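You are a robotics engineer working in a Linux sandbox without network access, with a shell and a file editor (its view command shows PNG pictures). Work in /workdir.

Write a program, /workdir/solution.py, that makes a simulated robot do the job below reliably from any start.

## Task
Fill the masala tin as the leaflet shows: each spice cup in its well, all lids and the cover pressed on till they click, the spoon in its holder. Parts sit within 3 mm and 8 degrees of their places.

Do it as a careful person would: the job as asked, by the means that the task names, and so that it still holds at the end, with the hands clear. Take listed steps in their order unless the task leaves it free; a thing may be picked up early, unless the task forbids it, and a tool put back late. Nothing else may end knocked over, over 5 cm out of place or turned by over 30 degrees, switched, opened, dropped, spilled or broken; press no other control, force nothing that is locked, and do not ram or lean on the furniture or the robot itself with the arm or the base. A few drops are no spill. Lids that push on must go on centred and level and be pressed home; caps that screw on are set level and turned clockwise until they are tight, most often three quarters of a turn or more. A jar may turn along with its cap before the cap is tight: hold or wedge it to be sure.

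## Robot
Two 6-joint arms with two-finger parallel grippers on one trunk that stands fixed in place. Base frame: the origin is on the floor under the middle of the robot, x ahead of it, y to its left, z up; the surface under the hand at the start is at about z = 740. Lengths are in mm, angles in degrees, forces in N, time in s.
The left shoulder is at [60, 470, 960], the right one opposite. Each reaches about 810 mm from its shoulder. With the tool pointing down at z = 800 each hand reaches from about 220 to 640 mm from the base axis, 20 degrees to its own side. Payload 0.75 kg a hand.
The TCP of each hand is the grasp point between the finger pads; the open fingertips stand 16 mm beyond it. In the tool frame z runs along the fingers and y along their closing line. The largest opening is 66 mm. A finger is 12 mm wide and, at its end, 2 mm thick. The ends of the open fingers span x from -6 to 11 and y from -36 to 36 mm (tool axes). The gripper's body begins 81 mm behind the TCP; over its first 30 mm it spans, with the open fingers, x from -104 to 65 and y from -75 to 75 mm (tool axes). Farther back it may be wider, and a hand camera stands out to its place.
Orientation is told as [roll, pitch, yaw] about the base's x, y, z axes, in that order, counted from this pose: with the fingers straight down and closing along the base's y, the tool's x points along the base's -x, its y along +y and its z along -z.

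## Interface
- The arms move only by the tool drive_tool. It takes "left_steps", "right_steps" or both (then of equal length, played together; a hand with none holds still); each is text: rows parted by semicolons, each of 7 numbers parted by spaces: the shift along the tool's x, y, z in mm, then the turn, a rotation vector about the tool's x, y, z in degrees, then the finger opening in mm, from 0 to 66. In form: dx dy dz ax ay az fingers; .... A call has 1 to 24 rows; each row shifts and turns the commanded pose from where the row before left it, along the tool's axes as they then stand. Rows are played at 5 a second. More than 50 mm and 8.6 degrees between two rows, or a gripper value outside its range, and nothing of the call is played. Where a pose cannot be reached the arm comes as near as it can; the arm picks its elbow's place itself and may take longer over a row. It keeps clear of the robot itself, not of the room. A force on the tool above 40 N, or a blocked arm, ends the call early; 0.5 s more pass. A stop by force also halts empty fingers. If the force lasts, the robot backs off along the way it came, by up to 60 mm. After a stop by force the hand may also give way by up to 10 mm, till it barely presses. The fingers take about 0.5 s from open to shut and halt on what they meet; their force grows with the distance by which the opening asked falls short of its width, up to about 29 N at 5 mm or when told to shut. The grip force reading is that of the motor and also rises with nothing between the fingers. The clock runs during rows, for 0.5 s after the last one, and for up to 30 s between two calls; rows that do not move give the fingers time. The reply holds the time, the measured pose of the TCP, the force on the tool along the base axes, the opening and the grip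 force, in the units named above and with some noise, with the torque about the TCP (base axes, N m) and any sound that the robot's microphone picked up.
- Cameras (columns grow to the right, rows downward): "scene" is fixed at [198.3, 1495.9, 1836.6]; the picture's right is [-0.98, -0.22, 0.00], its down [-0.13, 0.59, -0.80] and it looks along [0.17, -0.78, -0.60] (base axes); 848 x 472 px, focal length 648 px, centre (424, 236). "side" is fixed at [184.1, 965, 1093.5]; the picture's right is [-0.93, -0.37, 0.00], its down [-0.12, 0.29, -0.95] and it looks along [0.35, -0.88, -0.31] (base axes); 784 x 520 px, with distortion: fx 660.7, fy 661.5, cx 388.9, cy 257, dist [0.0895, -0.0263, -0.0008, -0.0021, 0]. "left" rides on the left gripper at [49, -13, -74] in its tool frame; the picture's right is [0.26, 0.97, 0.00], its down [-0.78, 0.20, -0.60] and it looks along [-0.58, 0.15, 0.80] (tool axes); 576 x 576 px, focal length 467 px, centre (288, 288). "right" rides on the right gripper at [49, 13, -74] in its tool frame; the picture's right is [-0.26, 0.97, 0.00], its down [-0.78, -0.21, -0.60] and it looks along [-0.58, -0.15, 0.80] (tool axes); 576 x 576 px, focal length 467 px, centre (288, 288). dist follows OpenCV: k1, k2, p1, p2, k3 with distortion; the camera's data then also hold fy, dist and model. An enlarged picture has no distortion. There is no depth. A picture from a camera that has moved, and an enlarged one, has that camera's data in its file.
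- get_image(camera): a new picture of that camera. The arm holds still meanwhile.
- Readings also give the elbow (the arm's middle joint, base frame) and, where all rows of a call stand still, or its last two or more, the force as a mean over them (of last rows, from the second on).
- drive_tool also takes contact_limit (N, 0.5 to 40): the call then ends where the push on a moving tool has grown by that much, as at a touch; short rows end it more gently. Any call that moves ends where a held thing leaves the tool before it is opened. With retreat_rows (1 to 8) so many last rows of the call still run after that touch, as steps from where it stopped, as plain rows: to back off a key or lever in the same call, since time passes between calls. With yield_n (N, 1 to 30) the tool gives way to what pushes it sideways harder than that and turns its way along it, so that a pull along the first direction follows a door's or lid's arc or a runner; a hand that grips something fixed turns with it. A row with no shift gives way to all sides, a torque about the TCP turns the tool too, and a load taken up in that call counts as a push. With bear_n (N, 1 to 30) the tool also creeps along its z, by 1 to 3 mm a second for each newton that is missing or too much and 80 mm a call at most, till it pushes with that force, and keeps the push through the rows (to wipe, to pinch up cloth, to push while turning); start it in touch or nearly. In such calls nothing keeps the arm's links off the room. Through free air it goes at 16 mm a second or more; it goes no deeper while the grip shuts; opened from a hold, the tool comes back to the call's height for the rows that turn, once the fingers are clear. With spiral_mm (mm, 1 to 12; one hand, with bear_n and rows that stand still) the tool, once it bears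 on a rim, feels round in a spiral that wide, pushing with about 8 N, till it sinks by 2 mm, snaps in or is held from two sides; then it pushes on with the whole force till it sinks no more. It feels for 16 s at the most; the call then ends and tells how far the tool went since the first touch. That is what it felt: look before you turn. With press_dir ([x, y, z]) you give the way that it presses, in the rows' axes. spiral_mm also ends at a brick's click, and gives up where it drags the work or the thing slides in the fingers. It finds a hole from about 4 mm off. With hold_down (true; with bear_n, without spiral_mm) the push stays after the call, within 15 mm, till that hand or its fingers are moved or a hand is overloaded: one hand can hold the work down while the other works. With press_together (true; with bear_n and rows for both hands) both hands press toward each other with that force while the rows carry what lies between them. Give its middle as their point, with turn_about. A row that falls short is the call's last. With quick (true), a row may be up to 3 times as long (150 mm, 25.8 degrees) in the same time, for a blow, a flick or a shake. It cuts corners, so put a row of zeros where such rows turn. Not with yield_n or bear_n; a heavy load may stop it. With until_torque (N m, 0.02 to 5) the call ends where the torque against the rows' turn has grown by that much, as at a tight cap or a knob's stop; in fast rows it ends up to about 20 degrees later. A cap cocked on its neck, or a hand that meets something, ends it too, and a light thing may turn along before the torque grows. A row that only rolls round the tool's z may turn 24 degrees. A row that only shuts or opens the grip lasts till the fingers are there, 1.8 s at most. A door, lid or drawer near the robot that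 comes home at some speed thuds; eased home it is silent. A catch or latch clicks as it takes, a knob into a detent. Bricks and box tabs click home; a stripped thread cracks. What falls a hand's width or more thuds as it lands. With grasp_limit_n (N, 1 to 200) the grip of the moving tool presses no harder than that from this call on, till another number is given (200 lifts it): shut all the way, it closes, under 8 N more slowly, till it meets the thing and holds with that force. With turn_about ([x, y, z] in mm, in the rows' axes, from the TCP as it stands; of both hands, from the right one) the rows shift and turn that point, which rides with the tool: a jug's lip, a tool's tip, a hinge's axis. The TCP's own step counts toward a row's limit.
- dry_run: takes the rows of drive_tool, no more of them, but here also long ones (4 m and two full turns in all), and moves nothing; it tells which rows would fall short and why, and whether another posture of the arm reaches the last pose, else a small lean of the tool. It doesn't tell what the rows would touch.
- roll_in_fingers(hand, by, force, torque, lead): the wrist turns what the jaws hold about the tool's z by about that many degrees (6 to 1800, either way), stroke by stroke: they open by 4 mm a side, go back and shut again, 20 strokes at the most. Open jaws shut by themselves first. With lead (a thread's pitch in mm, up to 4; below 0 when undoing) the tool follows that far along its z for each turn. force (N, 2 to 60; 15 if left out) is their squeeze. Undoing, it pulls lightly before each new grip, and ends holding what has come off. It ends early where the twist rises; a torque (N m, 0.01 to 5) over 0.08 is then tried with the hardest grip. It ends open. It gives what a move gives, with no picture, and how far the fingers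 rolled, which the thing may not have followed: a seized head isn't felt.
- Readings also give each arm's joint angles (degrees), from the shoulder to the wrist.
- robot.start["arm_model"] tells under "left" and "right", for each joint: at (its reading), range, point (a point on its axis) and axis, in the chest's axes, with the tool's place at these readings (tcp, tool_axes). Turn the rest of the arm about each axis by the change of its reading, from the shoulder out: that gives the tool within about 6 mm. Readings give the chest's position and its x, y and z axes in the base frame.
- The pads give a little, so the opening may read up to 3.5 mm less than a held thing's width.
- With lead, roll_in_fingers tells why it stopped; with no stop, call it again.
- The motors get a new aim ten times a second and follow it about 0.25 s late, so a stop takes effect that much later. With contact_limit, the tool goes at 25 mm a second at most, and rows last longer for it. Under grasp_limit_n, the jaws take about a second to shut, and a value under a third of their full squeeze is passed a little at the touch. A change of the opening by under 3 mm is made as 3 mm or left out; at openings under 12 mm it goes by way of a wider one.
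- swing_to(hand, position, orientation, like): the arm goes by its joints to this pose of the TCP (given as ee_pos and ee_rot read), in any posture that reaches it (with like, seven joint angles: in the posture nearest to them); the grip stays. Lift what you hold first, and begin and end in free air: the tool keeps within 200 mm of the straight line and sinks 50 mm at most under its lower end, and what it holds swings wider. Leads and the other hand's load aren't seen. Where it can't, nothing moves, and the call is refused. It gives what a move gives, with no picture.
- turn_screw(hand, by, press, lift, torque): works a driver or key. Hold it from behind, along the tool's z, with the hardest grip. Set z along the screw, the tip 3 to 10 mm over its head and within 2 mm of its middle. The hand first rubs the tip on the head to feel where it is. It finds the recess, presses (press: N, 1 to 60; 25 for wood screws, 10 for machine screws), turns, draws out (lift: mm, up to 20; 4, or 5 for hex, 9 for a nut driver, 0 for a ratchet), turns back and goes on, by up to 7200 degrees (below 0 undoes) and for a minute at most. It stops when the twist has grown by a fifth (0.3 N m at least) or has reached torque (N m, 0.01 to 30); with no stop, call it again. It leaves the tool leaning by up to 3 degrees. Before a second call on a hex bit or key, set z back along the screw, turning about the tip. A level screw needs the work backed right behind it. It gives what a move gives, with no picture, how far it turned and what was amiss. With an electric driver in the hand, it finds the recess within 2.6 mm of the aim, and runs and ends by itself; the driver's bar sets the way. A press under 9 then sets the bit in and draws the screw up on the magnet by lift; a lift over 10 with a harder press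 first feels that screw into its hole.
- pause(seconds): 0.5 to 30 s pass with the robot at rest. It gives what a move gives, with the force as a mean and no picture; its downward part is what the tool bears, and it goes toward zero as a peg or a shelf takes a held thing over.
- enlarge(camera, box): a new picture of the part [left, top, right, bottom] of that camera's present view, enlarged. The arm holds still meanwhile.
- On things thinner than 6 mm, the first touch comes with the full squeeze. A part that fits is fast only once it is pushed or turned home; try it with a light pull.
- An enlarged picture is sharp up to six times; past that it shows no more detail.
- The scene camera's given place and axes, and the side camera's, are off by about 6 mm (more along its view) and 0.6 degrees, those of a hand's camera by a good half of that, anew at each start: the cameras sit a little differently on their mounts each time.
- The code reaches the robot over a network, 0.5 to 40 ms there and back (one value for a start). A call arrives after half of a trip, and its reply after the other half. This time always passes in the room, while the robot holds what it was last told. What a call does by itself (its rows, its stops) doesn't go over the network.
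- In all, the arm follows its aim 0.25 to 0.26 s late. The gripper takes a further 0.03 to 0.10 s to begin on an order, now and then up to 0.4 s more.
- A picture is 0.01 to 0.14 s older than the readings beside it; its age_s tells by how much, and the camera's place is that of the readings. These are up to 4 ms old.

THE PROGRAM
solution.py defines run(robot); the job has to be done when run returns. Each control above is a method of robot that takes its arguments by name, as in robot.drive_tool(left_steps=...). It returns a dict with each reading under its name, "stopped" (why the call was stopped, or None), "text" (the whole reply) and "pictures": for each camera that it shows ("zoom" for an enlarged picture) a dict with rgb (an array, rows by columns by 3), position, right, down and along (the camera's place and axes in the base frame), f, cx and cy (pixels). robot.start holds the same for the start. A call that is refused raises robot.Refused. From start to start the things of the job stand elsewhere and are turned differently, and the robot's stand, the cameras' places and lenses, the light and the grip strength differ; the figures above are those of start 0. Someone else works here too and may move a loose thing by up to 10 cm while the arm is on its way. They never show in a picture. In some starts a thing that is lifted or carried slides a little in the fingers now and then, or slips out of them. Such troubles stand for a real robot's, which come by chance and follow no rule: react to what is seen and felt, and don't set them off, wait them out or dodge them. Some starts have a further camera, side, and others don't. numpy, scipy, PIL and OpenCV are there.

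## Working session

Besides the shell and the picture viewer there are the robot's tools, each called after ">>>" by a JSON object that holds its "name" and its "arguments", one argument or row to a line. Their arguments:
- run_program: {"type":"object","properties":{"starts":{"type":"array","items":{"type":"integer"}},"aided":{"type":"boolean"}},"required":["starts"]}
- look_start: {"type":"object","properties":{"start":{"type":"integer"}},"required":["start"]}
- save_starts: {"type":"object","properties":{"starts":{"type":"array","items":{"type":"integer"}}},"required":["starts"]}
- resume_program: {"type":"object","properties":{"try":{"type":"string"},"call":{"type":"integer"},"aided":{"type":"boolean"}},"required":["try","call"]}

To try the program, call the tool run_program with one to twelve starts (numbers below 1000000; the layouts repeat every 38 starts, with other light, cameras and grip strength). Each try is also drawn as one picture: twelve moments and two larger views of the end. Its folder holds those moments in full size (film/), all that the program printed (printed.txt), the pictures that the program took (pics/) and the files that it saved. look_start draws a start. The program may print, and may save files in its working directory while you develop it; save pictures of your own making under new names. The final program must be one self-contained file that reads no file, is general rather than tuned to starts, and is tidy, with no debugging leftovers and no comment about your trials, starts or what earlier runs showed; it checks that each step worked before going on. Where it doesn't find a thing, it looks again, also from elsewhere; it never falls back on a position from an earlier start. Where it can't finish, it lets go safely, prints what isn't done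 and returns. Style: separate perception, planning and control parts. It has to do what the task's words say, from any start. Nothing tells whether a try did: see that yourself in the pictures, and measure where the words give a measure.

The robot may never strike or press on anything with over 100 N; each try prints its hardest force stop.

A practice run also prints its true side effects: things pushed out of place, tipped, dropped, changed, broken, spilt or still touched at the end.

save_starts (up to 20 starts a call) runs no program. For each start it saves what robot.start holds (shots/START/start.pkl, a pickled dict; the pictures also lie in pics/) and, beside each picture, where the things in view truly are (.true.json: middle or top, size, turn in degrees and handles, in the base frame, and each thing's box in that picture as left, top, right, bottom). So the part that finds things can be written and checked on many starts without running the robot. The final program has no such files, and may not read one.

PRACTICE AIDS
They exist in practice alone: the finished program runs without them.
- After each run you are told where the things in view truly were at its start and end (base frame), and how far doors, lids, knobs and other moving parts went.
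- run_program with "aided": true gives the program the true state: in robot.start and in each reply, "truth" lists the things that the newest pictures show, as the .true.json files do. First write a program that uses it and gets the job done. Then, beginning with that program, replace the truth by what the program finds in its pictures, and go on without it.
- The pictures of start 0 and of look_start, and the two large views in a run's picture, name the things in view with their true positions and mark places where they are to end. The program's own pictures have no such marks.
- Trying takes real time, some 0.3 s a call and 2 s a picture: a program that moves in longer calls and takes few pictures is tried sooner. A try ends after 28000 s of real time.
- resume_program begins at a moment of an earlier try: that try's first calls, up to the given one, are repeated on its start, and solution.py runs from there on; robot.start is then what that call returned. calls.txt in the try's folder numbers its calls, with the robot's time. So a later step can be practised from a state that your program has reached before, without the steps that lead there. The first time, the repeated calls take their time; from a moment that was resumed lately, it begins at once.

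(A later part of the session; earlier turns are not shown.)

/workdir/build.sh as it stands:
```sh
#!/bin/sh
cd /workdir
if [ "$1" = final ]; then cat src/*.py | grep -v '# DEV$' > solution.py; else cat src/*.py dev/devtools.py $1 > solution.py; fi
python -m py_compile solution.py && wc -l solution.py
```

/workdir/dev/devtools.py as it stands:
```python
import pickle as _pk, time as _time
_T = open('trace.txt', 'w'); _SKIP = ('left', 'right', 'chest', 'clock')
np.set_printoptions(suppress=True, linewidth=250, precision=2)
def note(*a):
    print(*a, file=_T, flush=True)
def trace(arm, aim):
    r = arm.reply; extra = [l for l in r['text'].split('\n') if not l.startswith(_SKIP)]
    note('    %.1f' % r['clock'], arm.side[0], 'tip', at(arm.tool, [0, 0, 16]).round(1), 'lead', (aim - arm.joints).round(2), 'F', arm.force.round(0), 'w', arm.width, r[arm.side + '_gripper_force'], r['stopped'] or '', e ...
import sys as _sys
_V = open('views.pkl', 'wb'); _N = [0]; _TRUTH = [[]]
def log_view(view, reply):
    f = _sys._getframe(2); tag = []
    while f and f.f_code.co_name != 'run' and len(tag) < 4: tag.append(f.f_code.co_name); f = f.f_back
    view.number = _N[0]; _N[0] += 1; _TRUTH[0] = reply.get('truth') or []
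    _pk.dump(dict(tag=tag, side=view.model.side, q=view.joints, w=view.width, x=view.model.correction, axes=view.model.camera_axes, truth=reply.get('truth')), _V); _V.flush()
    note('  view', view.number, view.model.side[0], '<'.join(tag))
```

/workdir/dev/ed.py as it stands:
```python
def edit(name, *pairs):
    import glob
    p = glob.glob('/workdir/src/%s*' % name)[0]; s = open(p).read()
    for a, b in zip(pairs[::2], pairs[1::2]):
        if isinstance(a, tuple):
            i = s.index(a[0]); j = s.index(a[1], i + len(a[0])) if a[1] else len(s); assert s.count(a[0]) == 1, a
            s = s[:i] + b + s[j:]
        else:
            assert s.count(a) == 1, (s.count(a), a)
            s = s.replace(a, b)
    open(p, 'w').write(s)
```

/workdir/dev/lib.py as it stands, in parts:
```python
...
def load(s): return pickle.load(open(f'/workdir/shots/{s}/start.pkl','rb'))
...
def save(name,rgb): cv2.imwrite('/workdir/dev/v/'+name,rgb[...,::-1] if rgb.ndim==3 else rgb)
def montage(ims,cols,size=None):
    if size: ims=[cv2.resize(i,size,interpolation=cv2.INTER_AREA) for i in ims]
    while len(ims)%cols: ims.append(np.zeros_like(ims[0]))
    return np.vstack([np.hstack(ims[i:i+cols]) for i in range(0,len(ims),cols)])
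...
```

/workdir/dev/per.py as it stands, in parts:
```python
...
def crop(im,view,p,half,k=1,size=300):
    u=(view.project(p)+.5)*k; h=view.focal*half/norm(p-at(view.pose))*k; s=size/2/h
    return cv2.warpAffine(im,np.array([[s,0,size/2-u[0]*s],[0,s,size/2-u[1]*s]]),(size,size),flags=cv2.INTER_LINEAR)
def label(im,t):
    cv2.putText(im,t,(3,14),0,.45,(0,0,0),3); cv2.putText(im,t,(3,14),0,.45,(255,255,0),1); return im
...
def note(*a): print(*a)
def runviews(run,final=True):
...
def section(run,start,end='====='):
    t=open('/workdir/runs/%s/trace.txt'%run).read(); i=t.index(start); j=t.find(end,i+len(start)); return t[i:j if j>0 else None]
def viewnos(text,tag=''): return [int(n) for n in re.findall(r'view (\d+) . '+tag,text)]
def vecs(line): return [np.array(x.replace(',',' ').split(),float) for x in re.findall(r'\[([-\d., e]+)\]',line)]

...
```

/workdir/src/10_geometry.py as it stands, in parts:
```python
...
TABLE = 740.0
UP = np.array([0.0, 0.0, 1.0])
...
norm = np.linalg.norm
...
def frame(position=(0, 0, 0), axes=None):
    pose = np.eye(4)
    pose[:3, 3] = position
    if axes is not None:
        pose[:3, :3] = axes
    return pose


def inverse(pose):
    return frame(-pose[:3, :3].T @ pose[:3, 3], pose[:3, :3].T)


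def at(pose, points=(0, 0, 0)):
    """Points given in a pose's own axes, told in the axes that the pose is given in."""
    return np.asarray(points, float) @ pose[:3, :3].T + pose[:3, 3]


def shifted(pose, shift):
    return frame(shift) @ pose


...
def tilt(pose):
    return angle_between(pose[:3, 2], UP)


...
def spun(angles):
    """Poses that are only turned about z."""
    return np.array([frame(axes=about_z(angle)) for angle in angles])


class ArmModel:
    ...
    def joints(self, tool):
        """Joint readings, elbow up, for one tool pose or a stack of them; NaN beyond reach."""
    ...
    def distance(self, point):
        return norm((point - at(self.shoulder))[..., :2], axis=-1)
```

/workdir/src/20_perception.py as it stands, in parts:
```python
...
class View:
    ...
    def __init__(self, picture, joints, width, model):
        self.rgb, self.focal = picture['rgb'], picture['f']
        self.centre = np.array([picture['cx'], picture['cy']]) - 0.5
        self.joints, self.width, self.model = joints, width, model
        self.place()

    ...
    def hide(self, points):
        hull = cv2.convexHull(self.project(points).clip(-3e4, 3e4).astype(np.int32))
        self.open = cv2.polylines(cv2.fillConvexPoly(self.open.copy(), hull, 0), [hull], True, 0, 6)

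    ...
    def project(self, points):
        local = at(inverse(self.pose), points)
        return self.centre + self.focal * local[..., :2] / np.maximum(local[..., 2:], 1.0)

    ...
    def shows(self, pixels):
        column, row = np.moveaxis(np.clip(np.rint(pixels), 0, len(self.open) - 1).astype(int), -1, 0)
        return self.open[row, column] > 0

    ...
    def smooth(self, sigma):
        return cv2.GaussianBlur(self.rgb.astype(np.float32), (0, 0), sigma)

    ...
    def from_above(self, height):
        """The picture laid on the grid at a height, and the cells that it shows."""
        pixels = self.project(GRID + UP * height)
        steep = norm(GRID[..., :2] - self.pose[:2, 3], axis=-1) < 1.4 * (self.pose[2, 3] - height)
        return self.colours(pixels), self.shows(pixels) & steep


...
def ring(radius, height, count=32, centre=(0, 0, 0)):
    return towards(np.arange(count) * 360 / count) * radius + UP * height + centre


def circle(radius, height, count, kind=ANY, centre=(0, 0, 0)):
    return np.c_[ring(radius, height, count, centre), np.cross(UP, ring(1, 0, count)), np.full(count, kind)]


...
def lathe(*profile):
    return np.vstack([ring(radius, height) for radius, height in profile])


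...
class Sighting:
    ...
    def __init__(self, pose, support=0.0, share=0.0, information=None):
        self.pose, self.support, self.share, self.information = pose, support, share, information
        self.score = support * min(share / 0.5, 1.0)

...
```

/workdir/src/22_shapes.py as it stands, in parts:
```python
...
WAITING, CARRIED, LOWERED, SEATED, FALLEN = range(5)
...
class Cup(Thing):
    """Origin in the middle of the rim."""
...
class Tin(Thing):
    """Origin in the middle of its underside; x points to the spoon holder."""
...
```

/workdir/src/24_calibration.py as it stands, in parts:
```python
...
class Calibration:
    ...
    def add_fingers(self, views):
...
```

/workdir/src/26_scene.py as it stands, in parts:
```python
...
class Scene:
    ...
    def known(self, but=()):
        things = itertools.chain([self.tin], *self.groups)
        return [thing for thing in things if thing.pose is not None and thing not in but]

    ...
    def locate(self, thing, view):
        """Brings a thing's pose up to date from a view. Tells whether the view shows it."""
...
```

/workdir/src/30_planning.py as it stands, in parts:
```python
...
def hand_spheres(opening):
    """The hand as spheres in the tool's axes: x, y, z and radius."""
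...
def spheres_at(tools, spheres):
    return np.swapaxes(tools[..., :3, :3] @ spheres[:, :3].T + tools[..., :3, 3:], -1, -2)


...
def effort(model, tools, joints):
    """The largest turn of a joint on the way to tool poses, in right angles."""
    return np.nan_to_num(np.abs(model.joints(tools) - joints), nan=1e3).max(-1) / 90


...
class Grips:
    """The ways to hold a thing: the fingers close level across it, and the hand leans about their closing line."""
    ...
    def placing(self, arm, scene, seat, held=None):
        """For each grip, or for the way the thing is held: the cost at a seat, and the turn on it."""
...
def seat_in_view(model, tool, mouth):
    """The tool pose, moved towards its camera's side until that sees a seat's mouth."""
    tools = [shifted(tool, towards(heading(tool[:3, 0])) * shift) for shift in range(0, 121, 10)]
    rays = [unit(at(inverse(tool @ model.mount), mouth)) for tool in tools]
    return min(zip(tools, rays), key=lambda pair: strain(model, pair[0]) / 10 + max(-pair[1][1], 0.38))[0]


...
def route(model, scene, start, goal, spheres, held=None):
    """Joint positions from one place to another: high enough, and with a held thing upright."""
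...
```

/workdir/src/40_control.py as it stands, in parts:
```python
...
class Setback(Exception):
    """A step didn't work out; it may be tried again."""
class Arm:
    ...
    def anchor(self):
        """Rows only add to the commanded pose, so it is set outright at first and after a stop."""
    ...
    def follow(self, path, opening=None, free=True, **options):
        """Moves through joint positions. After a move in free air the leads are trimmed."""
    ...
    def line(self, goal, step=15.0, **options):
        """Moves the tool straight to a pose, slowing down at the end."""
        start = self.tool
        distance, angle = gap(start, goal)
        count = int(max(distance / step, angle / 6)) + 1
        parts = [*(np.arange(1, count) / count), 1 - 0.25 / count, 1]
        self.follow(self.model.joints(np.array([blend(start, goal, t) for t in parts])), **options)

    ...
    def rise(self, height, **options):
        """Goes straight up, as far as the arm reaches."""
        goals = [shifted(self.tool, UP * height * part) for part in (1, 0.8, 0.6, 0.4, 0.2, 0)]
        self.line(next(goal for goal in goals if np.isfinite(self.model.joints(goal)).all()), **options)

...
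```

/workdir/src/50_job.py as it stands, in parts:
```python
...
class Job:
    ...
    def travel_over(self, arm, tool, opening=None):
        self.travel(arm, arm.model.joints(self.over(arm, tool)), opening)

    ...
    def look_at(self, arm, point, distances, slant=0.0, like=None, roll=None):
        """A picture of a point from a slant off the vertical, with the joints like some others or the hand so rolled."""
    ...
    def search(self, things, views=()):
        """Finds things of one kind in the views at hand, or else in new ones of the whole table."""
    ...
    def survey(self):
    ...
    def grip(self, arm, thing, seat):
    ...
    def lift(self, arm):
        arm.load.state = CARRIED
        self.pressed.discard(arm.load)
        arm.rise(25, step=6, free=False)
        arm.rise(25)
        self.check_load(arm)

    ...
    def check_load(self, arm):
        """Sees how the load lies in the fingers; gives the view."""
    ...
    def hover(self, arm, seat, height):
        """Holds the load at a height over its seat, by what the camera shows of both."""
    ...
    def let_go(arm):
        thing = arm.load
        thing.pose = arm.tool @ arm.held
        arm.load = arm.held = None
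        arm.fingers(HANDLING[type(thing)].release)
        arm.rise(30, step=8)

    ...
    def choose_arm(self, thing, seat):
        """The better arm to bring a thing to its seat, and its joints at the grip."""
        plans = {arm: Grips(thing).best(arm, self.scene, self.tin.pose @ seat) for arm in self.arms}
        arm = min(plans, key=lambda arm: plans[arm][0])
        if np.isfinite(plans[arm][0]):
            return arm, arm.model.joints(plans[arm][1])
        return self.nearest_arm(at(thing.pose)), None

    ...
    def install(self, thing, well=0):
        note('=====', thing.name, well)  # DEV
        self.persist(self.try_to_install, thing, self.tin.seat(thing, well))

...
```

```bash
cd /workdir/dev && cat > t.py <<'E'
from per import *
D=pickle.load(open('../runs/020_start4/dry.pkl','rb'))
B=[];OK=[];F=[]
for tool,r in D:
    m=re.search(r"\(row (\d+): the arm would meet the robot's body; short by ([\d.]+)",r)
    if m and int(m[1])>11: B.append(shifted(tool,UP*((21-int(m[1]))*15+float(m[2])))); F.append(tool)
    elif 'every' in r: OK.append(tool)
B=np.array(B);OK=np.array(OK);F=np.array(F)
S=np.array([(0,55,-104,40),(0,-55,-104,40),(45,15,-88,30),(45,-15,-88,30),(-84,0,-112,32)])
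def clear(tools,X,Z,R,H):
    p=spheres_at(tools,S); out=[]
    for a,b in ((p[...,0]-X,p[...,2]-Z),(np.hypot(p[...,0]-60,np.abs(p[...,1])-470)-R,p[...,2]-H)):
        out.append((np.hypot(a.clip(0),b.clip(0))-S[:,3]).min(-1))
    return np.array(out)
for x in ([220,832,110,915],[220,832,120,910],[215,830,135,915],[220,832,100,940]):
    c=clear(B,*x); print(x); print(np.sort(c.min(0)[c.argmin(0)==0]).round(),np.sort(c.min(0)[c.argmin(0)==1]).round()); print('F',np.sort(clear(F,*x).min(0))[-8:].round(),'OK<0',(clear(OK,*x)<0).sum(1),(clear(OK,*x)<10).sum(1))
E
python t.py
```

```text
[220, 832, 110, 915]
[-32. -32. -30. -30. -25. -24. -13. -12. -11. -10. -10.  -9.  -9.  -7.  -7.  -7.  -7.  -6.  -5.  -5.  -4.  -4.  -4.  -4.  -3.  -3.  -3.  -3.  -3.  -3.  -2.  -2.  -2.  -2.  -2.  -2.  -1.  -1.  -1.
  -1.  -1.  -1.  -1.  -0.  -0.  -0.  -0.  -0.   1.   1.   1.   1.   1.   1.   1.   2.   3.   6.   6.   8.  14.  32.  34.] [-29. -21. -20. -19. -18. -18. -18. -18. -18. -17. -15. -14. -14. -12.  -7.  -6.  -4.  -4.  -3.  -1.]
F [-7. -6. -6. -5. -4. -3. -1.  7.] OK<0 [137  14] [204  35]
[220, 832, 120, 910]
[-32. -32. -30. -30. -25. -24. -13. -11. -10. -10.  -9.  -9.  -7.  -7.  -7.  -7.  -6.  -5.  -5.  -4.  -4.  -4.  -4.  -3.  -3.  -3.  -3.  -3.  -3.  -2.  -2.  -2.  -2.  -2.  -2.  -1.  -1.  -1.  -1.
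  -1.  -1.  -1.  -0.  -0.  -0.  -0.  -0.   1.   1.   1.   1.   1.   1.   1.   2.   3.   6.   6.   8.  14.  32.  34.] [-37. -31. -29. -28. -28. -27. -27. -22. -20. -18. -18. -17. -16. -14. -13. -13. -11.  -9.  -8.  -2.   1.]
F [-11.  -8.  -7.  -6.  -5.  -4.  -3.   7.] OK<0 [137  30] [204  60]
[215, 830, 135, 915]
[-32. -30. -30. -28. -23. -22.  -9.  -8.  -8.  -7.  -7.  -7.  -5.  -5.  -5.  -5.  -4.  -3.  -3.  -2.  -2.  -2.  -1.  -1.  -1.  -1.  -1.  -1.  -0.  -0.  -0.  -0.   0.   0.   1.   1.   1.   1.   1.
   1.   1.   2.   2.   2.   2.   2.   3.   3.   3.   3.   3.   3.   3.   4.   5.   8.   8.  10.  16.  34.  36.] [-40. -40. -40. -40. -40. -39. -33. -32. -31. -31. -29. -28. -26. -25. -23. -23. -18. -17. -14. -13.  -7.  -4.]
F [-9. -6. -5. -4. -3. -2. -1.  9.] OK<0 [117  71] [176 113]
[220, 832, 100, 940]
[-32. -32. -30. -30. -25. -24. -13. -12. -11. -10. -10.  -9.  -9.  -7.  -7.  -7.  -7.  -6.  -5.  -5.  -4.  -4.  -4.  -4.  -3.  -3.  -3.  -3.  -3.  -3.  -2.  -2.  -2.  -2.  -2.  -2.  -1.  -1.  -1.
  -1.  -1.  -1.  -1.  -0.  -0.  -0.  -0.  -0.   1.   1.   1.   1.   1.   1.   1.   2.   3.   6.   6.   8.  14.  32.  34.] [-32. -29. -23. -20. -19. -19. -19. -11. -10.  -9.  -8.  -8.  -8.  -8.  -7.  -4.   4.   6.   7.   9.]
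F [-7. -6. -5. -4. -3. -1.  4.  7.] OK<0 [137   4] [204  16]
```

```bash
cd /workdir/dev && cat > t.py <<'E'
from per import *
run='019_start12'; V=runviews(run,False); s=section(run,'===== rock salt')
ns=viewnos(s,'check_load<hover'); tins=[l for l in s.split('\n') if l.startswith('  tin 0')]
for n,l in list(zip(ns,tins))[1:8:3]:
    v=V[n]; c=vecs(l)[0]; P=at(inverse(v.tool),ring(97.5,64,72,c)); print(n,at(v.tool),v.joints)
    print(P[(np.abs(P[:,1])<90)&(P[:,2]<0)].round().tolist())
print(section(run,'===== rock salt')[1800:4200])
E
python t.py | sed 's/np.float64//g' | cut -c1-900; ls ../runs/019_start12/film
```

```text
34 [506.5  -17.21 810.01] [ 43.87  53.48  60.75  25.6   35.67 131.09]
[[-14.0, -31.0, -3.0], [-19.0, -26.0, -7.0], [-24.0, -20.0, -10.0], [-29.0, -13.0, -14.0], [-33.0, -7.0, -17.0], [-36.0, 1.0, -20.0], [-39.0, 8.0, -22.0], [-42.0, 16.0, -24.0], [-44.0, 24.0, -26.0], [-45.0, 33.0, -27.0], [-46.0, 41.0, -28.0], [-46.0, 50.0, -28.0], [-45.0, 58.0, -28.0], [-44.0, 66.0, -27.0], [-43.0, 75.0, -26.0], [-41.0, 83.0, -24.0]]
38 [511.85 -19.8  810.93] [ 43.01  55.64  56.18  26.94  39.86 129.04]
[[-15.0, -31.0, -3.0], [-20.0, -25.0, -7.0], [-25.0, -19.0, -11.0], [-30.0, -13.0, -14.0], [-34.0, -6.0, -17.0], [-37.0, 1.0, -19.0], [-40.0, 9.0, -21.0], [-42.0, 17.0, -23.0], [-44.0, 25.0, -24.0], [-45.0, 34.0, -25.0], [-46.0, 42.0, -25.0], [-46.0, 51.0, -25.0], [-45.0, 59.0, -25.0], [-44.0, 68.0, -24.0], [-42.0, 76.0, -23.0], [-40.0, 84.0, -21.0]]
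41 [523.24 -25.56 809.44] [ 42.17  60.09  47.47  26.64  45.44 126.98]
[[-14.0, -32.0, -3.0], [-19.0, -27.0, -7.0], [-24.0, -21.0, -11.0], [-28.0, -15.0, -14.0], [-32.0, -8.0, -17.0], [-36.0, -1.0, -20.0], [-39.0, 7.0, -22.0], [-41.0, 15.0, -24.0], [-43.0, 23.0, -26.0], [-44.0, 32.0, -27.0], [-45.0, 40.0, -27.0], [-45.0, 48.0, -27.0], [-45.0, 57.0, -27.0], [-44.0, 65.0, -26.0], [-42.0, 74.0, -25.0], [-40.0, 82.0, -23.0], [-37.0, 89.0, -21.0]]
9  -0.33 -76.26] 0.7
    173.6 l tip [509.8 -26.4 797.4] lead [-0.17  0.15  0.49  0.54 -0.5  -0.1 ] F [-4.  3. 10.] w 53.6 14.5  
  view 34 l check_load<hover<set_down<try_to_install
  in hand 0.59 0.6 0.87 [5.69 0.04 5.07] [5.42 0.03 5.13] [ 0.19  0.06 -0.  ]
  tin 0.63 0.25 [475.51 -74.87 739.93] -90.9 0.2
  hover 17 [ -2.54   2.94 -12.9 ] 1.5
    174.8 l tip [512.1 -27.9 797.5] lead [-0.34  0.47  0.48  0.72  0.04 -0.17] F [-10.   9.  13.] w 53.6 13.8  
  view 35 l check_load<hover<set_down<try_to_install
  in hand 0.6 0.61 0.87 [5.69 0.04 5.07] [5.45 0.03 5.14] [ 0.18  0.01 -0.  ]
  tin 0.59 0.25 [476.8  -75.64 740.07] -92.0 0.1
  hover 17 [ -2.56   3.15 -12.58] 1.9
    176.0 l tip [514.1 -28.6 797.4] lead [-0.21  0.92  0.29 -0.14  0.27  0.85] F [-10.   9.  15.] w 53.6 14.1  
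  view 36 l check_load<hover<set_down<try_to_install
  in hand 0.58 0.58 0.86 [5.69 0.04 5.07] [5.42 0.03 5.13] [ 0.15  0.06 -0.  ]
  tin 0.6 0.26 [478.06 -75.89 740.19] -93.0 0.2
  hover 17 [ -2.4    2.97 -12.34] 2.0
    177.2 l tip [515.7 -29.7 797.1] lead [-0.32  1.13  0.62  0.35  0.15  0.58] F [-10.   8.  16.] w 53.6 14.4  
    179.9 l tip [519.4 -32.6 796.9] lead [-0.06  2.25  0.73 -0.59  0.16  1.75] F [-7.  8. 24.] w 53.2 13.7  
  lowered [ 6.75 -5.97 26.72] [-7.2  7.8 23.8]
  view 37 l check_load<set_down<try_to_install<persist
  in hand 0.62 0.63 0.86 [5.69 0.04 5.07] [5.42 0.03 5.15] [ 0.2   0.03 -0.  ]
  sunk [-7.58 -4.65 28.75] 3.0
    181.5 l tip [514.2 -28.9 798.2] lead [-0.22 -2.66 -0.21  0.31 -0.39 -0.43] F [ 4. -4. -5.] w 53.6 14.5  
  view 38 l check_load<hover<set_down<try_to_install
  in hand 0.59 0.6 0.86 [5.69 0.04 5.07] [5.45 0.05 5.1 ] [ 0.09  0.02 -0.  ]
  tin 0.62 0.27 [481.32 -77.01 740.15] -94.3 0.2
  hover 17 [  2.36   1.35 -13.38] 1.7
    182.7 l tip [518.9 -31.3 797. ] lead [-0.36  1.36  0.02 -0.13  0.46  1.06] F [-11.   9.  18.] w 53.6 14.0  
  view 39 l check_load<hover<set_down<try_to_install
  in hand 0.6 0.6 0.86 [5.69 0.04 5.07] [5.44 0.05 5.1 ] [ 0.1   0.05 -0.  ]
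  tin 0.6 0.27 [484.58 -79.   740.24] -95.7 0.2
  hover 17 [  1.69   0.98 -12.08] 1.8
    183.9 l tip [522.9 -33.5 796.8] lead [-0.39  1.42 -0.05 -0.23  0.46  0.96] F [-12.  11.  17.] w 53.6 14.6  
  view 40 l check_load<hover<set_down<try_to_install
  in hand 0.58 0.58 0.86 [5.69 0.04 5.07] [5.44 0.04 5.12] [ 0.15  0.03 -0.  ]
  tin 0.58 0.27 [487.41 -79.34 740.  ] -96.2 0.2
  hover 17 
00_0s.png
01_12s.png
02_25s.png
03_42s.png
04_89s.png
05_105s.png
06_119s.png
07_134s.png
08_150s.png
09_168s.png
10_189s.png
11_199s.png
```

```bash
cd /workdir/dev && python - <<'E'
from ed import edit
edit('30',
("def crowding(", "def effort("), '''def clearance(beside, over):
    """Distance from a block, given how far a point is beside it and over it."""
    return np.hypot(np.maximum(beside, 0), np.maximum(over, 0)) + np.minimum(np.maximum(beside, over), 0)


def crowding(columns, tools, opening):
    """0 where the hand is well clear of the table and of some columns, and the more the nearer it comes."""
    spheres = hand_spheres(opening)
    x, y, z = np.moveaxis(spheres_at(tools, spheres), -1, 0)
    clear = z - TABLE - 2
    for column_x, column_y, inner, outer, top in columns:
        if x.min() - 160 < column_x < x.max() + 160 and y.min() - 160 < column_y < y.max() + 160:
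            out = np.hypot(x - column_x, y - column_y)
            within = np.hypot(tools[..., 0, 3:] - column_x, tools[..., 1, 3:] - column_y) < inner
            beside = np.where(within, np.maximum(out - outer - 20, inner - out), out - outer)
            clear = np.minimum(clear, clearance(beside, z - top))
    least = np.min(clear - spheres[:, 3], -1)
    return (np.maximum(6 - least, 0) / 4) ** 2 + np.maximum(14 - least, 0) / 40


def strain(model, tools):
    """How near tool poses come to the joints' limits, to dead points and to the robot's deck and arm foot.

    It is 0 when at ease, and infinite when beyond.
    """
    q = model.joints(tools)
    room = np.minimum(q - [-60, -60, 22, -130, 16, -168], [110, 68, 165, 130, 123, 168] - q) / [5, 5, 16, 60, 25, 15]
    points = spheres_at(tools, BULGES)
    body = np.minimum(clearance(points[..., 0] - 220, points[..., 2] - 832),
                      clearance(model.distance(points) - 110, points[..., 2] - 915))
    room = np.concatenate([room, np.min(body - BULGES[:, 3] - 5, -1, keepdims=True) / 20], -1)
    return np.where(np.all(room > 0, -1), np.sum(np.clip(1 - room, 0, 1) ** 2, -1), np.inf)


''',
("    half = np.array(finger", "def spheres_at"), '''    half = np.array(finger + [(0, opening / 2 + 16, -60, 30), (0, 20, -104, 40)])
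    return np.vstack([half, half * [1, -1, 1, 1], BULGES, (-50, 0, -112, 32), (0, 0, -150, 58), (0, 0, -200, 58)])


''',
"FINGERTIPS = np.array([2.5, 0.0, 16.0])\n", '''FINGERTIPS = np.array([2.5, 0.0, 16.0])
BULGES = np.array([(0, 55, -104, 40), (0, -55, -104, 40), (45, 15, -88, 30), (45, -15, -88, 30), (-84, 0, -112, 32)])
''',
"""    model = arm.model
    costs = strain(model, tools) + strain(model, shifted(tools, UP * 90)) + 0.1 * effort(model, tools, arm.joints)
""", """    model, above = arm.model, shifted(tools, UP * 90)
    costs = strain(model, tools) + strain(model, above) + 0.1 * effort(model, tools, arm.joints)
    costs[effort(model, tools, model.joints(above)) > 0.7] = np.inf
""")
edit('40',
"""            if reply['stopped']:
                self.anchor()
                raise Setback('the %s arm was stopped: %s' % (self.side, reply['stopped']))
""", """            if reply['stopped'] or self.side + ' hand out of reach' in reply['text']:
                self.anchor()
                raise Setback('the %s arm was stopped: %s' % (self.side, reply['stopped'] or 'out of reach'))
""",
"""        if not np.isfinite(aims).all():
            raise Setback('a pose is beyond reach')
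        if opening is not None:""", "        if opening is not None:",
"        aims, last, way = [], self.joints, np.zeros(6)\n", """        if not np.isfinite(path).all():
            raise Setback('a pose is beyond reach')
        aims, last, way = [], self.joints, np.zeros(6)
""")
E
cat > t.py <<'E'
from per import *
V=runviews('013_start3'); ims=[]
p=np.array([610,396,770.])
for i in range(40,len(V)):
    v=V[i]
    if v.shows(v.project(p)): ims.append(label(crop(v.rgb,v,p,70,size=320),str(i)))
print(len(V),len(ims)); save('z.png',montage(ims[:12],4))
E
python t.py
```

```text
142 32
```

View /workdir/dev/v/z.png

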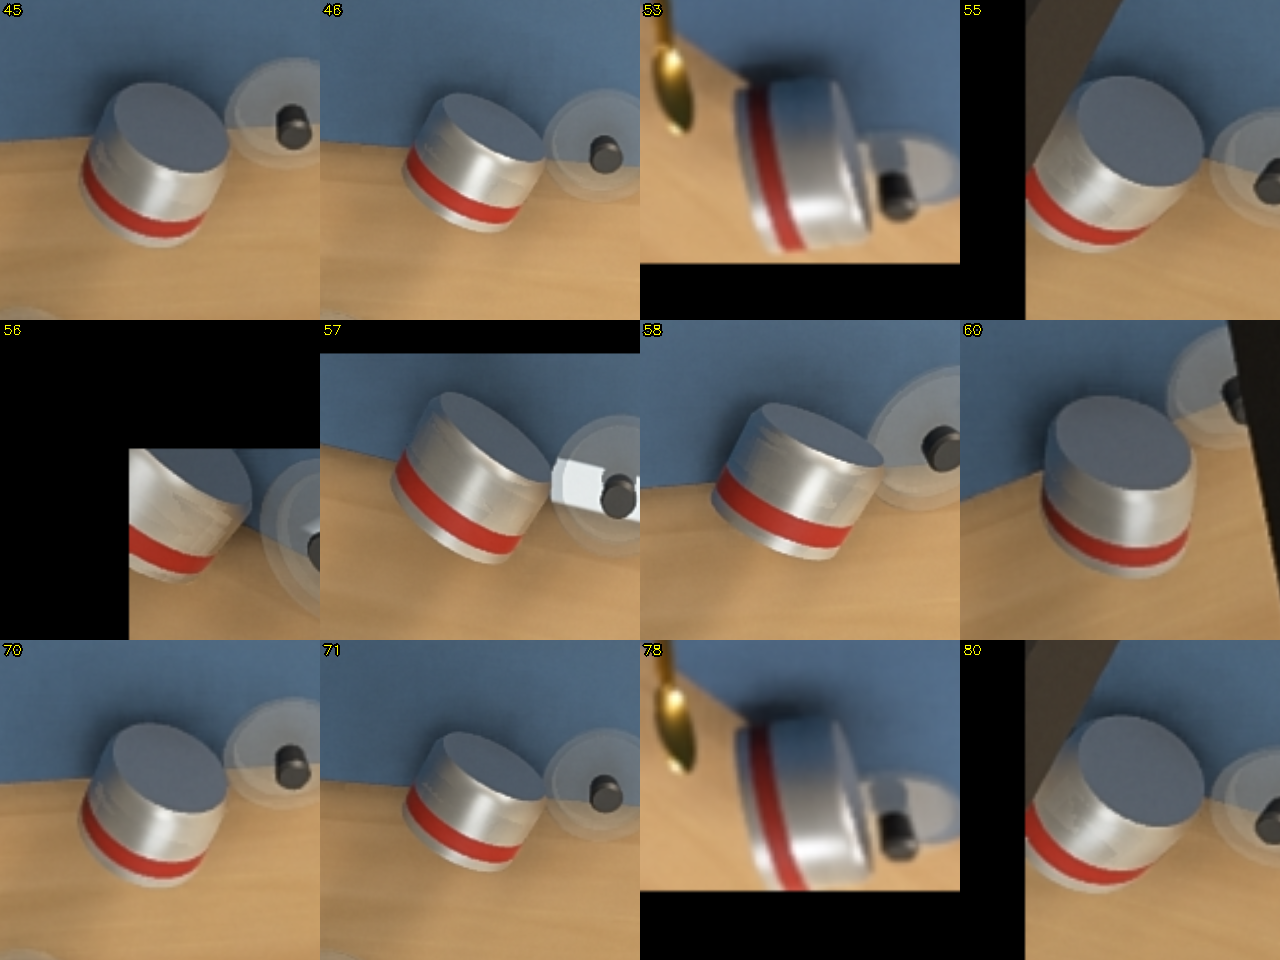

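```bash
cd /workdir/dev && python - <<'E'
from ed import edit
edit('10', "        self.camera_axes = camera_axes\n", "        self.camera_axes, self.camera_gains = camera_axes, np.ones(3, np.float32)\n")
edit('20', """        return cv2.remap(self.smooth(0.8), pixels.astype(np.float32), None, cv2.INTER_LINEAR,
                         borderMode=cv2.BORDER_REPLICATE)
""", """        return cv2.remap(self.smooth(0.8), pixels.astype(np.float32), None, cv2.INTER_LINEAR,
                         borderMode=cv2.BORDER_REPLICATE) * self.model.camera_gains
""",
"CELL = 2.0\n", "WOOD = np.float32([156, 126, 88])\nCELL = 2.0\n",
"def camera_pose(picture):", '''def white_balance(views):
    """The gains that give the table's wood its usual colour in a camera's views."""
    colours = np.vstack([colours[shown] for colours, shown in (view.from_above(TABLE) for view in views)])
    warmth = np.log((colours[:, 0] + 3) / (colours[:, 2] + 3))
    return WOOD / np.median(colours[warmth > np.percentile(warmth, 80) - 0.15], 0)


def camera_pose(picture):''')
edit('22', "WAITING, CARRIED, LOWERED, SEATED, FALLEN = range(5)", "WAITING, CARRIED, ARRIVED, LOWERED, SEATED, FALLEN = range(6)",
("    tints = {", "    def __init__(self, spice)"), """    tints = {'cardamom': (110, 125, 68), 'rock salt': (167, 161, 155), 'chilli': (130, 49, 42),
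             'turmeric': (164, 123, 35), 'cumin': (95, 71, 52), 'rose petal': (155, 79, 102), 'mustard': (53, 48, 46)}

""",
"if self.state in (LOWERED, SEATED):  # over", "if self.state in (ARRIVED, LOWERED, SEATED):  # over",
"""        else:
            end = circle(3.3""", """        elif self.state == LOWERED:  # the cover may hide the rest
            lower = handle[handle[:, 2] > -36]
        else:
            end = circle(3.3""")
edit('26', ("        for model in {view.model for view in views}:", "        blocked = cv2"), """        for view in map(copy.copy, views):
            in_view += view.from_above(TABLE)[1]
            for thing in self.known():
                view.hide(at(thing.pose, lathe(*((thing.radius + 5, z) for z in (-thing.below, thing.above)))))
            view.hide(at(self.tin.pose, Tin.holder + lathe((14, 0), (14, -36))))
            colours, shown = view.from_above(TABLE)
            red, green, blue = np.moveaxis(np.log((colours + 3) / (WOOD + 3)), -1, 0)
            warmth, light = red - blue, (red + green + blue) / 3
            seen += shown
            wood += shown & (warmth > -0.2) & (warmth < 0.4) & (light > -0.9)
            paper += shown & (warmth < -0.3) & (red - green > -0.4) & (light > 0)
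""", "if thing.state == LOWERED and same", "if thing.state in (ARRIVED, LOWERED) and same")
edit('50', """        for model in self.models:
            self.calibration.add_fingers([view for view in views if view.model is model])
""", """        for model in self.models:
            own = [view for view in views if view.model is model]
            model.camera_gains *= white_balance(own)
            self.calibration.add_fingers(own)
""",
"""            before, view = self.tin.pose, self.check_load(arm)
""", """            before, view = self.tin.pose, self.check_load(arm)
            arm.load.state = LOWERED
""",
("        self.travel_over(arm, seat_in_view", "    def press_home"), """        spoon = isinstance(thing, Spoon)
        for outwards in (0, 2.5, -2.5, 0) if spoon else (0, 0, 0, 0):
            self.travel_over(arm, seat_in_view(arm.model, over, mouth) if spoon else over)
            thing.state = ARRIVED
            aim = shifted(seat, (outwards, 0, 0))
            self.hover(arm, aim, handling.entry + 5)
            goal = self.tin.pose @ shifted(aim, UP * handling.drop) @ inverse(arm.held)
            arm.clicked = False
            arm.line(goal, step=3, free=False)
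            note('  lowered', at(arm.tool @ arm.held) - at(goal @ arm.held), arm.force)  # DEV
            self.check_load(arm)
            inside = inverse(self.tin.pose @ seat) @ thing.pose
            note('  sunk', at(inside), round(tilt(inside), 1))  # DEV
            if arm.clicked or (inside[2, 3] < handling.drop + 4.5 and norm(inside[:2, 3]) < 6 and tilt(inside) < 5):
                return
            arm.rise(handling.entry + 5, step=6, free=False)
        if spoon:  # anything else can be let go and looked at
            raise Setback('the spoon does not go into its holder')

""")
E
cat > exp5.py <<'E'

def run(robot):
    job = Job(robot); job.survey(); sc = job.scene
    rng = np.random.default_rng(int(abs(robot.start['left_ee_pos'][0]) * 10))
    plan = [(c, w) for w, c in sc.cups.items()] + [(l, i) for i, l in enumerate(sc.lids)] + [(sc.spoon, 0), (sc.cover, 0)]
    keep = rng.integers(0, 5)
    for k, (thing, well) in enumerate(plan):
        try:
            if k < keep: job.install(thing, well); continue
            note('=====', 'drop', thing.name)
            seat = job.tin.seat(thing if not isinstance(thing, Lid) else Cup('chilli'), well)
            arm, joints = job.choose_arm(thing, seat)
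            view = job.look_at(arm, at(thing.pose), (200, 240, 300), 45 if thing is sc.spoon else 20, joints)
            if not sc.locate(thing, view): continue
            job.grip(arm, thing, job.tin.pose @ seat); job.lift(arm)
            cost, spin = Grips(thing).placing(arm, sc, job.tin.pose @ seat, arm.held)
            over = job.over(arm, job.tin.pose @ seat @ spun(spin)[0] @ inverse(arm.held))
            path = route(arm.model, sc, arm.joints, arm.model.joints(over), job.spheres(arm), arm.held)
            n = rng.integers(2, len(path)); arm.follow(path[:n - 1]); held = arm.held
            try: arm.follow(path[n - 1:n + 2], 66)
            except Setback: pass
            arm.load = arm.held = None; p = at(arm.tool @ held); note('DROPPED', thing.name, p); p[2] = 760
            thing.pose = frame(p + [0, 2000, 0])
            for d, roll in (((240, 280), None), ((330, 380), 0), ((330, 380), 100)): job.look_at(arm, p, d, 10, None, roll)
        except Setback as s:
            note('SETBACK', s)
            if job.at_work.load: job.let_go(job.at_work)
E
cd .. && ./build.sh dev/exp5.py
```

```text
1679 solution.py
```

>>> {"name": "run_program", "arguments": {
  "starts": [12,18,19,20,22,23],
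  "aided": true
}}

```text
start 12: the program ran to its end; ended at 614 s after 425 calls; force stops 0; side effects: none; picture: runs/021_start12/film.png
truly, at the start (base frame, mm): round spice tin middle [471.0, -85.0, 772.0], turned -91.0 degrees; cardamom cup middle [413.0, 215.0, 766.0], turned -90.0 degrees; turmeric cup middle [282.0, 112.0, 764.0], turned 141.0 degrees; chilli cup middle [409.0, 298.0, 766.0], turned -23.0 degrees; rock salt cup middle [317.0, 337.0, 766.0], turned -99.0 degrees; mustard seed cup middle [413.0, 130.0, 766.0], turned -90.0 degrees; rose petal cup middle [507.0, 403.0, 758.0], turned 145.0 degrees; cumin cup middle [334.0, 206.0, 766.0], turned 22.0 degrees; brass spice spoon middle [581.0, 130.0, 787.0], turned -90.0 degrees; clear cup lid middle [497.0, 215.0, 759.0], turned 90.0 degrees; clear cup lid middle [497.0, 130.0, 759.0], turned 90.0 degrees; clear cup lid middle [718.0, 265.0, 751.0], turned -171.0 degrees; clear cup lid middle [596.0, 211.0, 759.0], turned 28.0 degrees; clear cup lid middle [464.0, -240.0, 758.0], turned 177.0 degrees; clear cup lid middle [365.0, -385.0, 759.0], turned 96.0 degrees; clear cup lid middle [286.0, -333.0, 758.0], turned 92.0 degrees
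truly, at the end (base frame, mm): round spice tin middle [348.0, -42.0, 772.0], turned -92.0 degrees; cardamom cup middle [349.0, -29.0, 762.0], turned -64.0 degrees; turmeric cup middle [281.0, -29.0, 774.0], turned -97.0 degrees; chilli cup middle [410.0, -32.0, 762.0], turned -165.0 degrees; rock salt cup middle [382.0, 24.0, 762.0], turned 123.0 degrees; mustard seed cup middle [385.0, 98.0, 766.0], turned -116.0 degrees; rose petal cup middle [316.0, -20.0, 809.0], turned 93.0 degrees; cumin cup middle [356.0, 17.0, 798.0], turned 43.0 degrees; brass spice spoon middle [608.0, 72.0, 744.0], turned 83.0 degrees; clear cup lid middle [495.0, 214.0, 759.0], turned 90.0 degrees; clear cup lid middle [497.0, 130.0, 759.0], turned 90.0 degrees; clear cup lid middle [693.0, 212.0, 751.0], turned 180.0 degrees; clear cup lid middle [597.0, 214.0, 759.0], turned 28.0 degrees; clear cup lid middle [465.0, -157.0, 751.0], turned -176.0 degrees; clear cup lid middle [380.0, -84.0, 759.0], turned 57.0 degrees; clear cup lid middle [353.0, -183.0, 751.0], turned 171.0 degrees
setback: the rock salt cup is not home

start 18: the program ran to its end; ended at 588 s after 410 calls; force stops 0; side effects: none; picture: runs/021_start18/film.png
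truly, at the start (base frame, mm): round spice tin middle [486.0, -24.0, 772.0], turned -85.0 degrees; cardamom cup middle [468.0, 349.0, 766.0], turned 39.0 degrees; turmeric cup middle [318.0, 141.0, 766.0], turned 15.0 degrees; chilli cup middle [490.0, 457.0, 758.0], turned 28.0 degrees; rock salt cup middle [329.0, 350.0, 766.0], turned -90.0 degrees; mustard seed cup middle [413.0, 180.0, 766.0], turned -90.0 degrees; rose petal cup middle [366.0, 252.0, 766.0], turned 87.0 degrees; cumin cup middle [376.0, 458.0, 758.0], turned 3.0 degrees; brass spice spoon middle [581.0, 180.0, 787.0], turned -90.0 degrees; clear cup lid middle [497.0, 265.0, 759.0], turned 90.0 degrees; clear cup lid middle [488.0, 160.0, 759.0], turned -85.0 degrees; clear cup lid middle [581.0, 350.0, 759.0], turned 90.0 degrees; clear cup lid middle [698.0, 236.0, 751.0], turned -28.0 degrees; clear cup lid middle [319.0, -190.0, 757.0], turned -32.0 degrees; clear cup lid middle [323.0, -329.0, 759.0], turned 90.0 degrees; clear cup lid middle [311.0, -431.0, 759.0], turned 163.0 degrees
truly, at the end (base frame, mm): round spice tin middle [342.0, -14.0, 772.0], turned -87.0 degrees; cardamom cup middle [342.0, -1.0, 762.0], turned -45.0 degrees; turmeric cup middle [309.0, 51.0, 762.0], turned 72.0 degrees; chilli cup middle [403.0, 2.0, 762.0], turned -82.0 degrees; rock salt cup middle [369.0, 54.0, 762.0], turned -167.0 degrees; mustard seed cup middle [315.0, 60.0, 798.0], turned 176.0 degrees; rose petal cup middle [362.0, 126.0, 764.0], turned 77.0 degrees; cumin cup middle [384.0, 18.0, 798.0], turned 43.0 degrees; brass spice spoon middle [540.0, 125.0, 749.0], turned -30.0 degrees; clear cup lid middle [397.0, 274.0, 759.0], turned -31.0 degrees; clear cup lid middle [466.0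, 174.0, 759.0], turned 156.0 degrees; clear cup lid middle [571.0, 334.0, 759.0], turned 83.0 degrees; clear cup lid middle [584.0, 80.0, 751.0], turned -55.0 degrees; clear cup lid middle [316.0, -167.0, 751.0], turned -33.0 degrees; clear cup lid middle [339.0, -281.0, 759.0], turned 110.0 degrees; clear cup lid middle [295.0, -31.0, 766.0], turned 156.0 degrees

start 19: the program ran to its end; ended at 580 s after 404 calls; force stops 0; side effects: none; picture: runs/021_start19/film.png
truly, at the start (base frame, mm): round spice tin middle [463.0, 22.0, 772.0], turned -161.0 degrees; cardamom cup middle [413.0, 315.0, 766.0], turned -90.0 degrees; turmeric cup middle [297.0, 215.0, 766.0], turned 107.0 degrees; chilli cup middle [363.0, 409.0, 766.0], turned -89.0 degrees; rock salt cup middle [305.0, 491.0, 758.0], turned 25.0 degrees; mustard seed cup middle [413.0, 230.0, 766.0], turned -90.0 degrees; rose petal cup middle [329.0, 325.0, 766.0], turned -19.0 degrees; cumin cup middle [398.0, 501.0, 758.0], turned 31.0 degrees; brass spice spoon middle [581.0, 230.0, 787.0], turned -90.0 degrees; clear cup lid middle [497.0, 315.0, 759.0], turned 90.0 degrees; clear cup lid middle [497.0, 230.0, 759.0], turned 90.0 degrees; clear cup lid middle [699.0, 375.0, 751.0], turned 137.0 degrees; clear cup lid middle [581.0, 315.0, 759.0], turned 90.0 degrees; clear cup lid middle [328.0, -161.0, 759.0], turned -64.0 degrees; clear cup lid middle [331.0, -277.0, 759.0], turned 91.0 degrees; clear cup lid middle [287.0, -401.0, 757.0], turned 67.0 degrees
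truly, at the end (base frame, mm): round spice tin middle [339.0, 19.0, 772.0], turned -161.0 degrees; cardamom cup middle [352.0, 24.0, 762.0], turned -129.0 degrees; turmeric cup middle [290.0, 35.0, 762.0], turned 107.0 degrees; chilli cup middle [401.0, 9.0, 798.0], turned 7.0 degrees; rock salt cup middle [412.0, 13.0, 762.0], turned 161.0 degrees; mustard seed cup middle [394.0, 207.0, 775.0], turned -46.0 degrees; rose petal cup middle [351.0, 179.0, 765.0], turned 88.0 degrees; cumin cup middle [439.0, 272.0, 766.0], turned -10.0 degrees; brass spice spoon middle [318.0, 0.0, 758.0], turned -140.0 degrees; clear cup lid middle [493.0, 285.0, 759.0], turned 92.0 degrees; clear cup lid middle [462.0, 56.0, 768.0], turned 86.0 degrees; clear cup lid middle [551.0, 140.0, 751.0], turned 75.0 degrees; clear cup lid middle [472.0, 104.0, 751.0], turned 84.0 degrees; clear cup lid middle [356.0, -105.0, 751.0], turned -71.0 degrees; clear cup lid middle [376.0, -225.0, 759.0], turned 135.0 degrees; clear cup lid middle [348.0, -85.0, 776.0], turned -3.0 degrees
setback: the cardamom cup is no longer under the hand

start 20: the program ran to its end; ended at 561 s after 379 calls; force stops 0; side effects: none; picture: runs/021_start20/film.png
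truly, at the start (base frame, mm): round spice tin middle [515.0, -6.0, 772.0], turned -7.0 degrees; cardamom cup middle [463.0, 265.0, 766.0], turned -90.0 degrees; turmeric cup middle [379.0, 180.0, 766.0], turned -90.0 degrees; chilli cup middle [637.0, 451.0, 758.0], turned -101.0 degrees; rock salt cup middle [379.0, 350.0, 766.0], turned -90.0 degrees; mustard seed cup middle [463.0, 180.0, 766.0], turned -90.0 degrees; rose petal cup middle [379.0, 265.0, 766.0], turned -90.0 degrees; cumin cup middle [505.0, 342.0, 766.0], turned -1.0 degrees; brass spice spoon middle [631.0, 180.0, 787.0], turned -90.0 degrees; clear cup lid middle [381.0, 439.0, 751.0], turned -173.0 degrees; clear cup lid middle [547.0, 180.0, 759.0], turned 90.0 degrees; clear cup lid middle [656.0, 350.0, 759.0], turned -178.0 degrees; clear cup lid middle [631.0, 265.0, 759.0], turned 90.0 degrees; clear cup lid middle [404.0, -191.0, 758.0], turned -152.0 degrees; clear cup lid middle [379.0, -325.0, 759.0], turned 90.0 degrees; clear cup lid middle [336.0, -413.0, 758.0], turned -90.0 degrees
truly, at the end (base frame, mm): round spice tin middle [401.0, 23.0, 772.0], turned -7.0 degrees; cardamom cup middle [464.0, 244.0, 766.0], turned -90.0 degrees; turmeric cup middle [379.0, 180.0, 766.0], turned -90.0 degrees; chilli cup middle [685.0, -108.0, 767.0], turned 135.0 degrees; rock salt cup middle [387.0, 175.0, 802.0], turned -147.0 degrees; mustard seed cup middle [455.0, 157.0, 766.0], turned -94.0 degrees; rose petal cup middle [406.0, 351.0, 766.0], turned -97.0 degrees; cumin cup middle [571.0, 380.0, 775.0], turned -106.0 degrees; brass spice spoon middle [560.0, 96.0, 744.0], turned -100.0 degrees; clear cup lid middle [454.0, 30.0, 758.0], turned -20.0 degrees; clear cup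 lid middle [528.0, 160.0, 759.0], turned 64.0 degrees; clear cup lid middle [637.0, 324.0, 759.0], turned -173.0 degrees; clear cup lid middle [429.0, 54.0, 757.0], turned 63.0 degrees; clear cup lid middle [380.0, 17.0, 755.0], turned 31.0 degrees; clear cup lid middle [371.0, -34.0, 755.0], turned -113.0 degrees; clear cup lid middle [404.0, -207.0, 759.0], turned -44.0 degrees

start 22: the program ran to its end; ended at 589 s after 409 calls; force stops 0; side effects: none; picture: runs/021_start22/film.png
truly, at the start (base frame, mm): round spice tin middle [433.0, 16.0, 772.0], turned 93.0 degrees; cardamom cup middle [513.0, 495.0, 758.0], turned -128.0 degrees; turmeric cup middle [295.0, 217.0, 766.0], turned -103.0 degrees; chilli cup middle [497.0, 400.0, 766.0], turned -90.0 degrees; rock salt cup middle [303.0, 465.0, 762.0], turned 164.0 degrees; mustard seed cup middle [401.0, 186.0, 766.0], turned 11.0 degrees; rose petal cup middle [318.0, 363.0, 766.0], turned 165.0 degrees; cumin cup middle [399.0, 432.0, 766.0], turned -22.0 degrees; brass spice spoon middle [581.0, 230.0, 787.0], turned -90.0 degrees; clear cup lid middle [438.0, 310.0, 759.0], turned -94.0 degrees; clear cup lid middle [497.0, 230.0, 759.0], turned 90.0 degrees; clear cup lid middle [604.0, 423.0, 759.0], turned 152.0 degrees; clear cup lid middle [726.0, 290.0, 751.0], turned -9.0 degrees; clear cup lid middle [298.0, -149.0, 759.0], turned 88.0 degrees; clear cup lid middle [285.0, -257.0, 758.0], turned -47.0 degrees; clear cup lid middle [344.0, -429.0, 752.0], turned -47.0 degrees
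truly, at the end (base frame, mm): round spice tin middle [346.0, 37.0, 772.0], turned 92.0 degrees; cardamom cup middle [346.0, 24.0, 762.0], turned 110.0 degrees; turmeric cup middle [314.0, 75.0, 762.0], turned -141.0 degrees; chilli cup middle [285.0, 21.0, 762.0], turned -163.0 degrees; rock salt cup middle [318.0, -31.0, 762.0], turned -156.0 degrees; mustard seed cup middle [409.0, 27.0, 799.0], turned -55.0 degrees; rose petal cup middle [408.0, 26.0, 762.0], turned 14.0 degrees; cumin cup middle [375.0, 81.0, 771.0], turned -42.0 degrees; brass spice spoon middle [361.0, 153.0, 744.0], turned 75.0 degrees; clear cup lid middle [438.0, 283.0, 759.0], turned -94.0 degrees; clear cup lid middle [453.0, 180.0, 758.0], turned 79.0 degrees; clear cup lid middle [590.0, 355.0, 759.0], turned 171.0 degrees; clear cup lid middle [492.0, 166.0, 759.0], turned -142.0 degrees; clear cup lid middle [297.0, -149.0, 759.0], turned 87.0 degrees; clear cup lid middle [266.0, -259.0, 752.0], turned -49.0 degrees; clear cup lid middle [421.0, -88.0, 813.0], turned 144.0 degrees

start 23: the program ran to its end; ended at 619 s after 425 calls; force stops 0; side effects: none; picture: runs/021_start23/film.png
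truly, at the start (base frame, mm): round spice tin middle [467.0, -7.0, 772.0], turned -169.0 degrees; cardamom cup middle [539.0, 506.0, 758.0], turned 50.0 degrees; turmeric cup middle [304.0, 219.0, 766.0], turned -104.0 degrees; chilli cup middle [483.0, 392.0, 766.0], turned -91.0 degrees; rock salt cup middle [322.0, 431.0, 766.0], turned -99.0 degrees; mustard seed cup middle [395.0, 170.0, 764.0], turned -82.0 degrees; rose petal cup middle [313.0, 311.0, 766.0], turned -91.0 degrees; cumin cup middle [399.0, 394.0, 766.0], turned -91.0 degrees; brass spice spoon middle [563.0, 220.0, 787.0], turned -91.0 degrees; clear cup lid middle [481.0, 307.0, 759.0], turned 89.0 degrees; clear cup lid middle [479.0, 222.0, 759.0], turned 89.0 degrees; clear cup lid middle [567.0, 390.0, 759.0], turned 89.0 degrees; clear cup lid middle [678.0, 336.0, 751.0], turned 75.0 degrees; clear cup lid middle [345.0, -191.0, 759.0], turned 88.0 degrees; clear cup lid middle [315.0, -262.0, 759.0], turned -5.0 degrees; clear cup lid middle [317.0, -402.0, 759.0], turned 97.0 degrees
truly, at the end (base frame, mm): round spice tin middle [335.0, 17.0, 772.0], turned -167.0 degrees; cardamom cup middle [347.0, 20.0, 762.0], turned -73.0 degrees; turmeric cup middle [302.0, -21.0, 762.0], turned -140.0 degrees; chilli cup middle [360.0, -40.0, 762.0], turned 68.0 degrees; rock salt cup middle [406.0, 1.0, 762.0], turned 74.0 degrees; mustard seed cup middle [396.0, 66.0, 774.0], turned 57.0 degrees; rose petal cup middle [317.0, 308.0, 766.0], turned -91.0 degrees; cumin cup middle [402.0, 395.0, 766.0], turned -92.0 degrees; brass spice spoon middle [295.0, 29.0, 755.0], turned 48.0 degrees; clear cup lid middle [445.0, 151.0, 752.0], turned 55.0 degrees; clear cup lid middle [578.0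, 114.0, 751.0], turned 112.0 degrees; clear cup lid middle [558.0, 329.0, 759.0], turned 80.0 degrees; clear cup lid middle [659.0, 310.0, 751.0], turned 81.0 degrees; clear cup lid middle [344.0, -189.0, 759.0], turned 87.0 degrees; clear cup lid middle [318.0, -256.0, 759.0], turned -1.0 degrees; clear cup lid middle [452.0, -206.0, 759.0], turned 75.0 degrees
```

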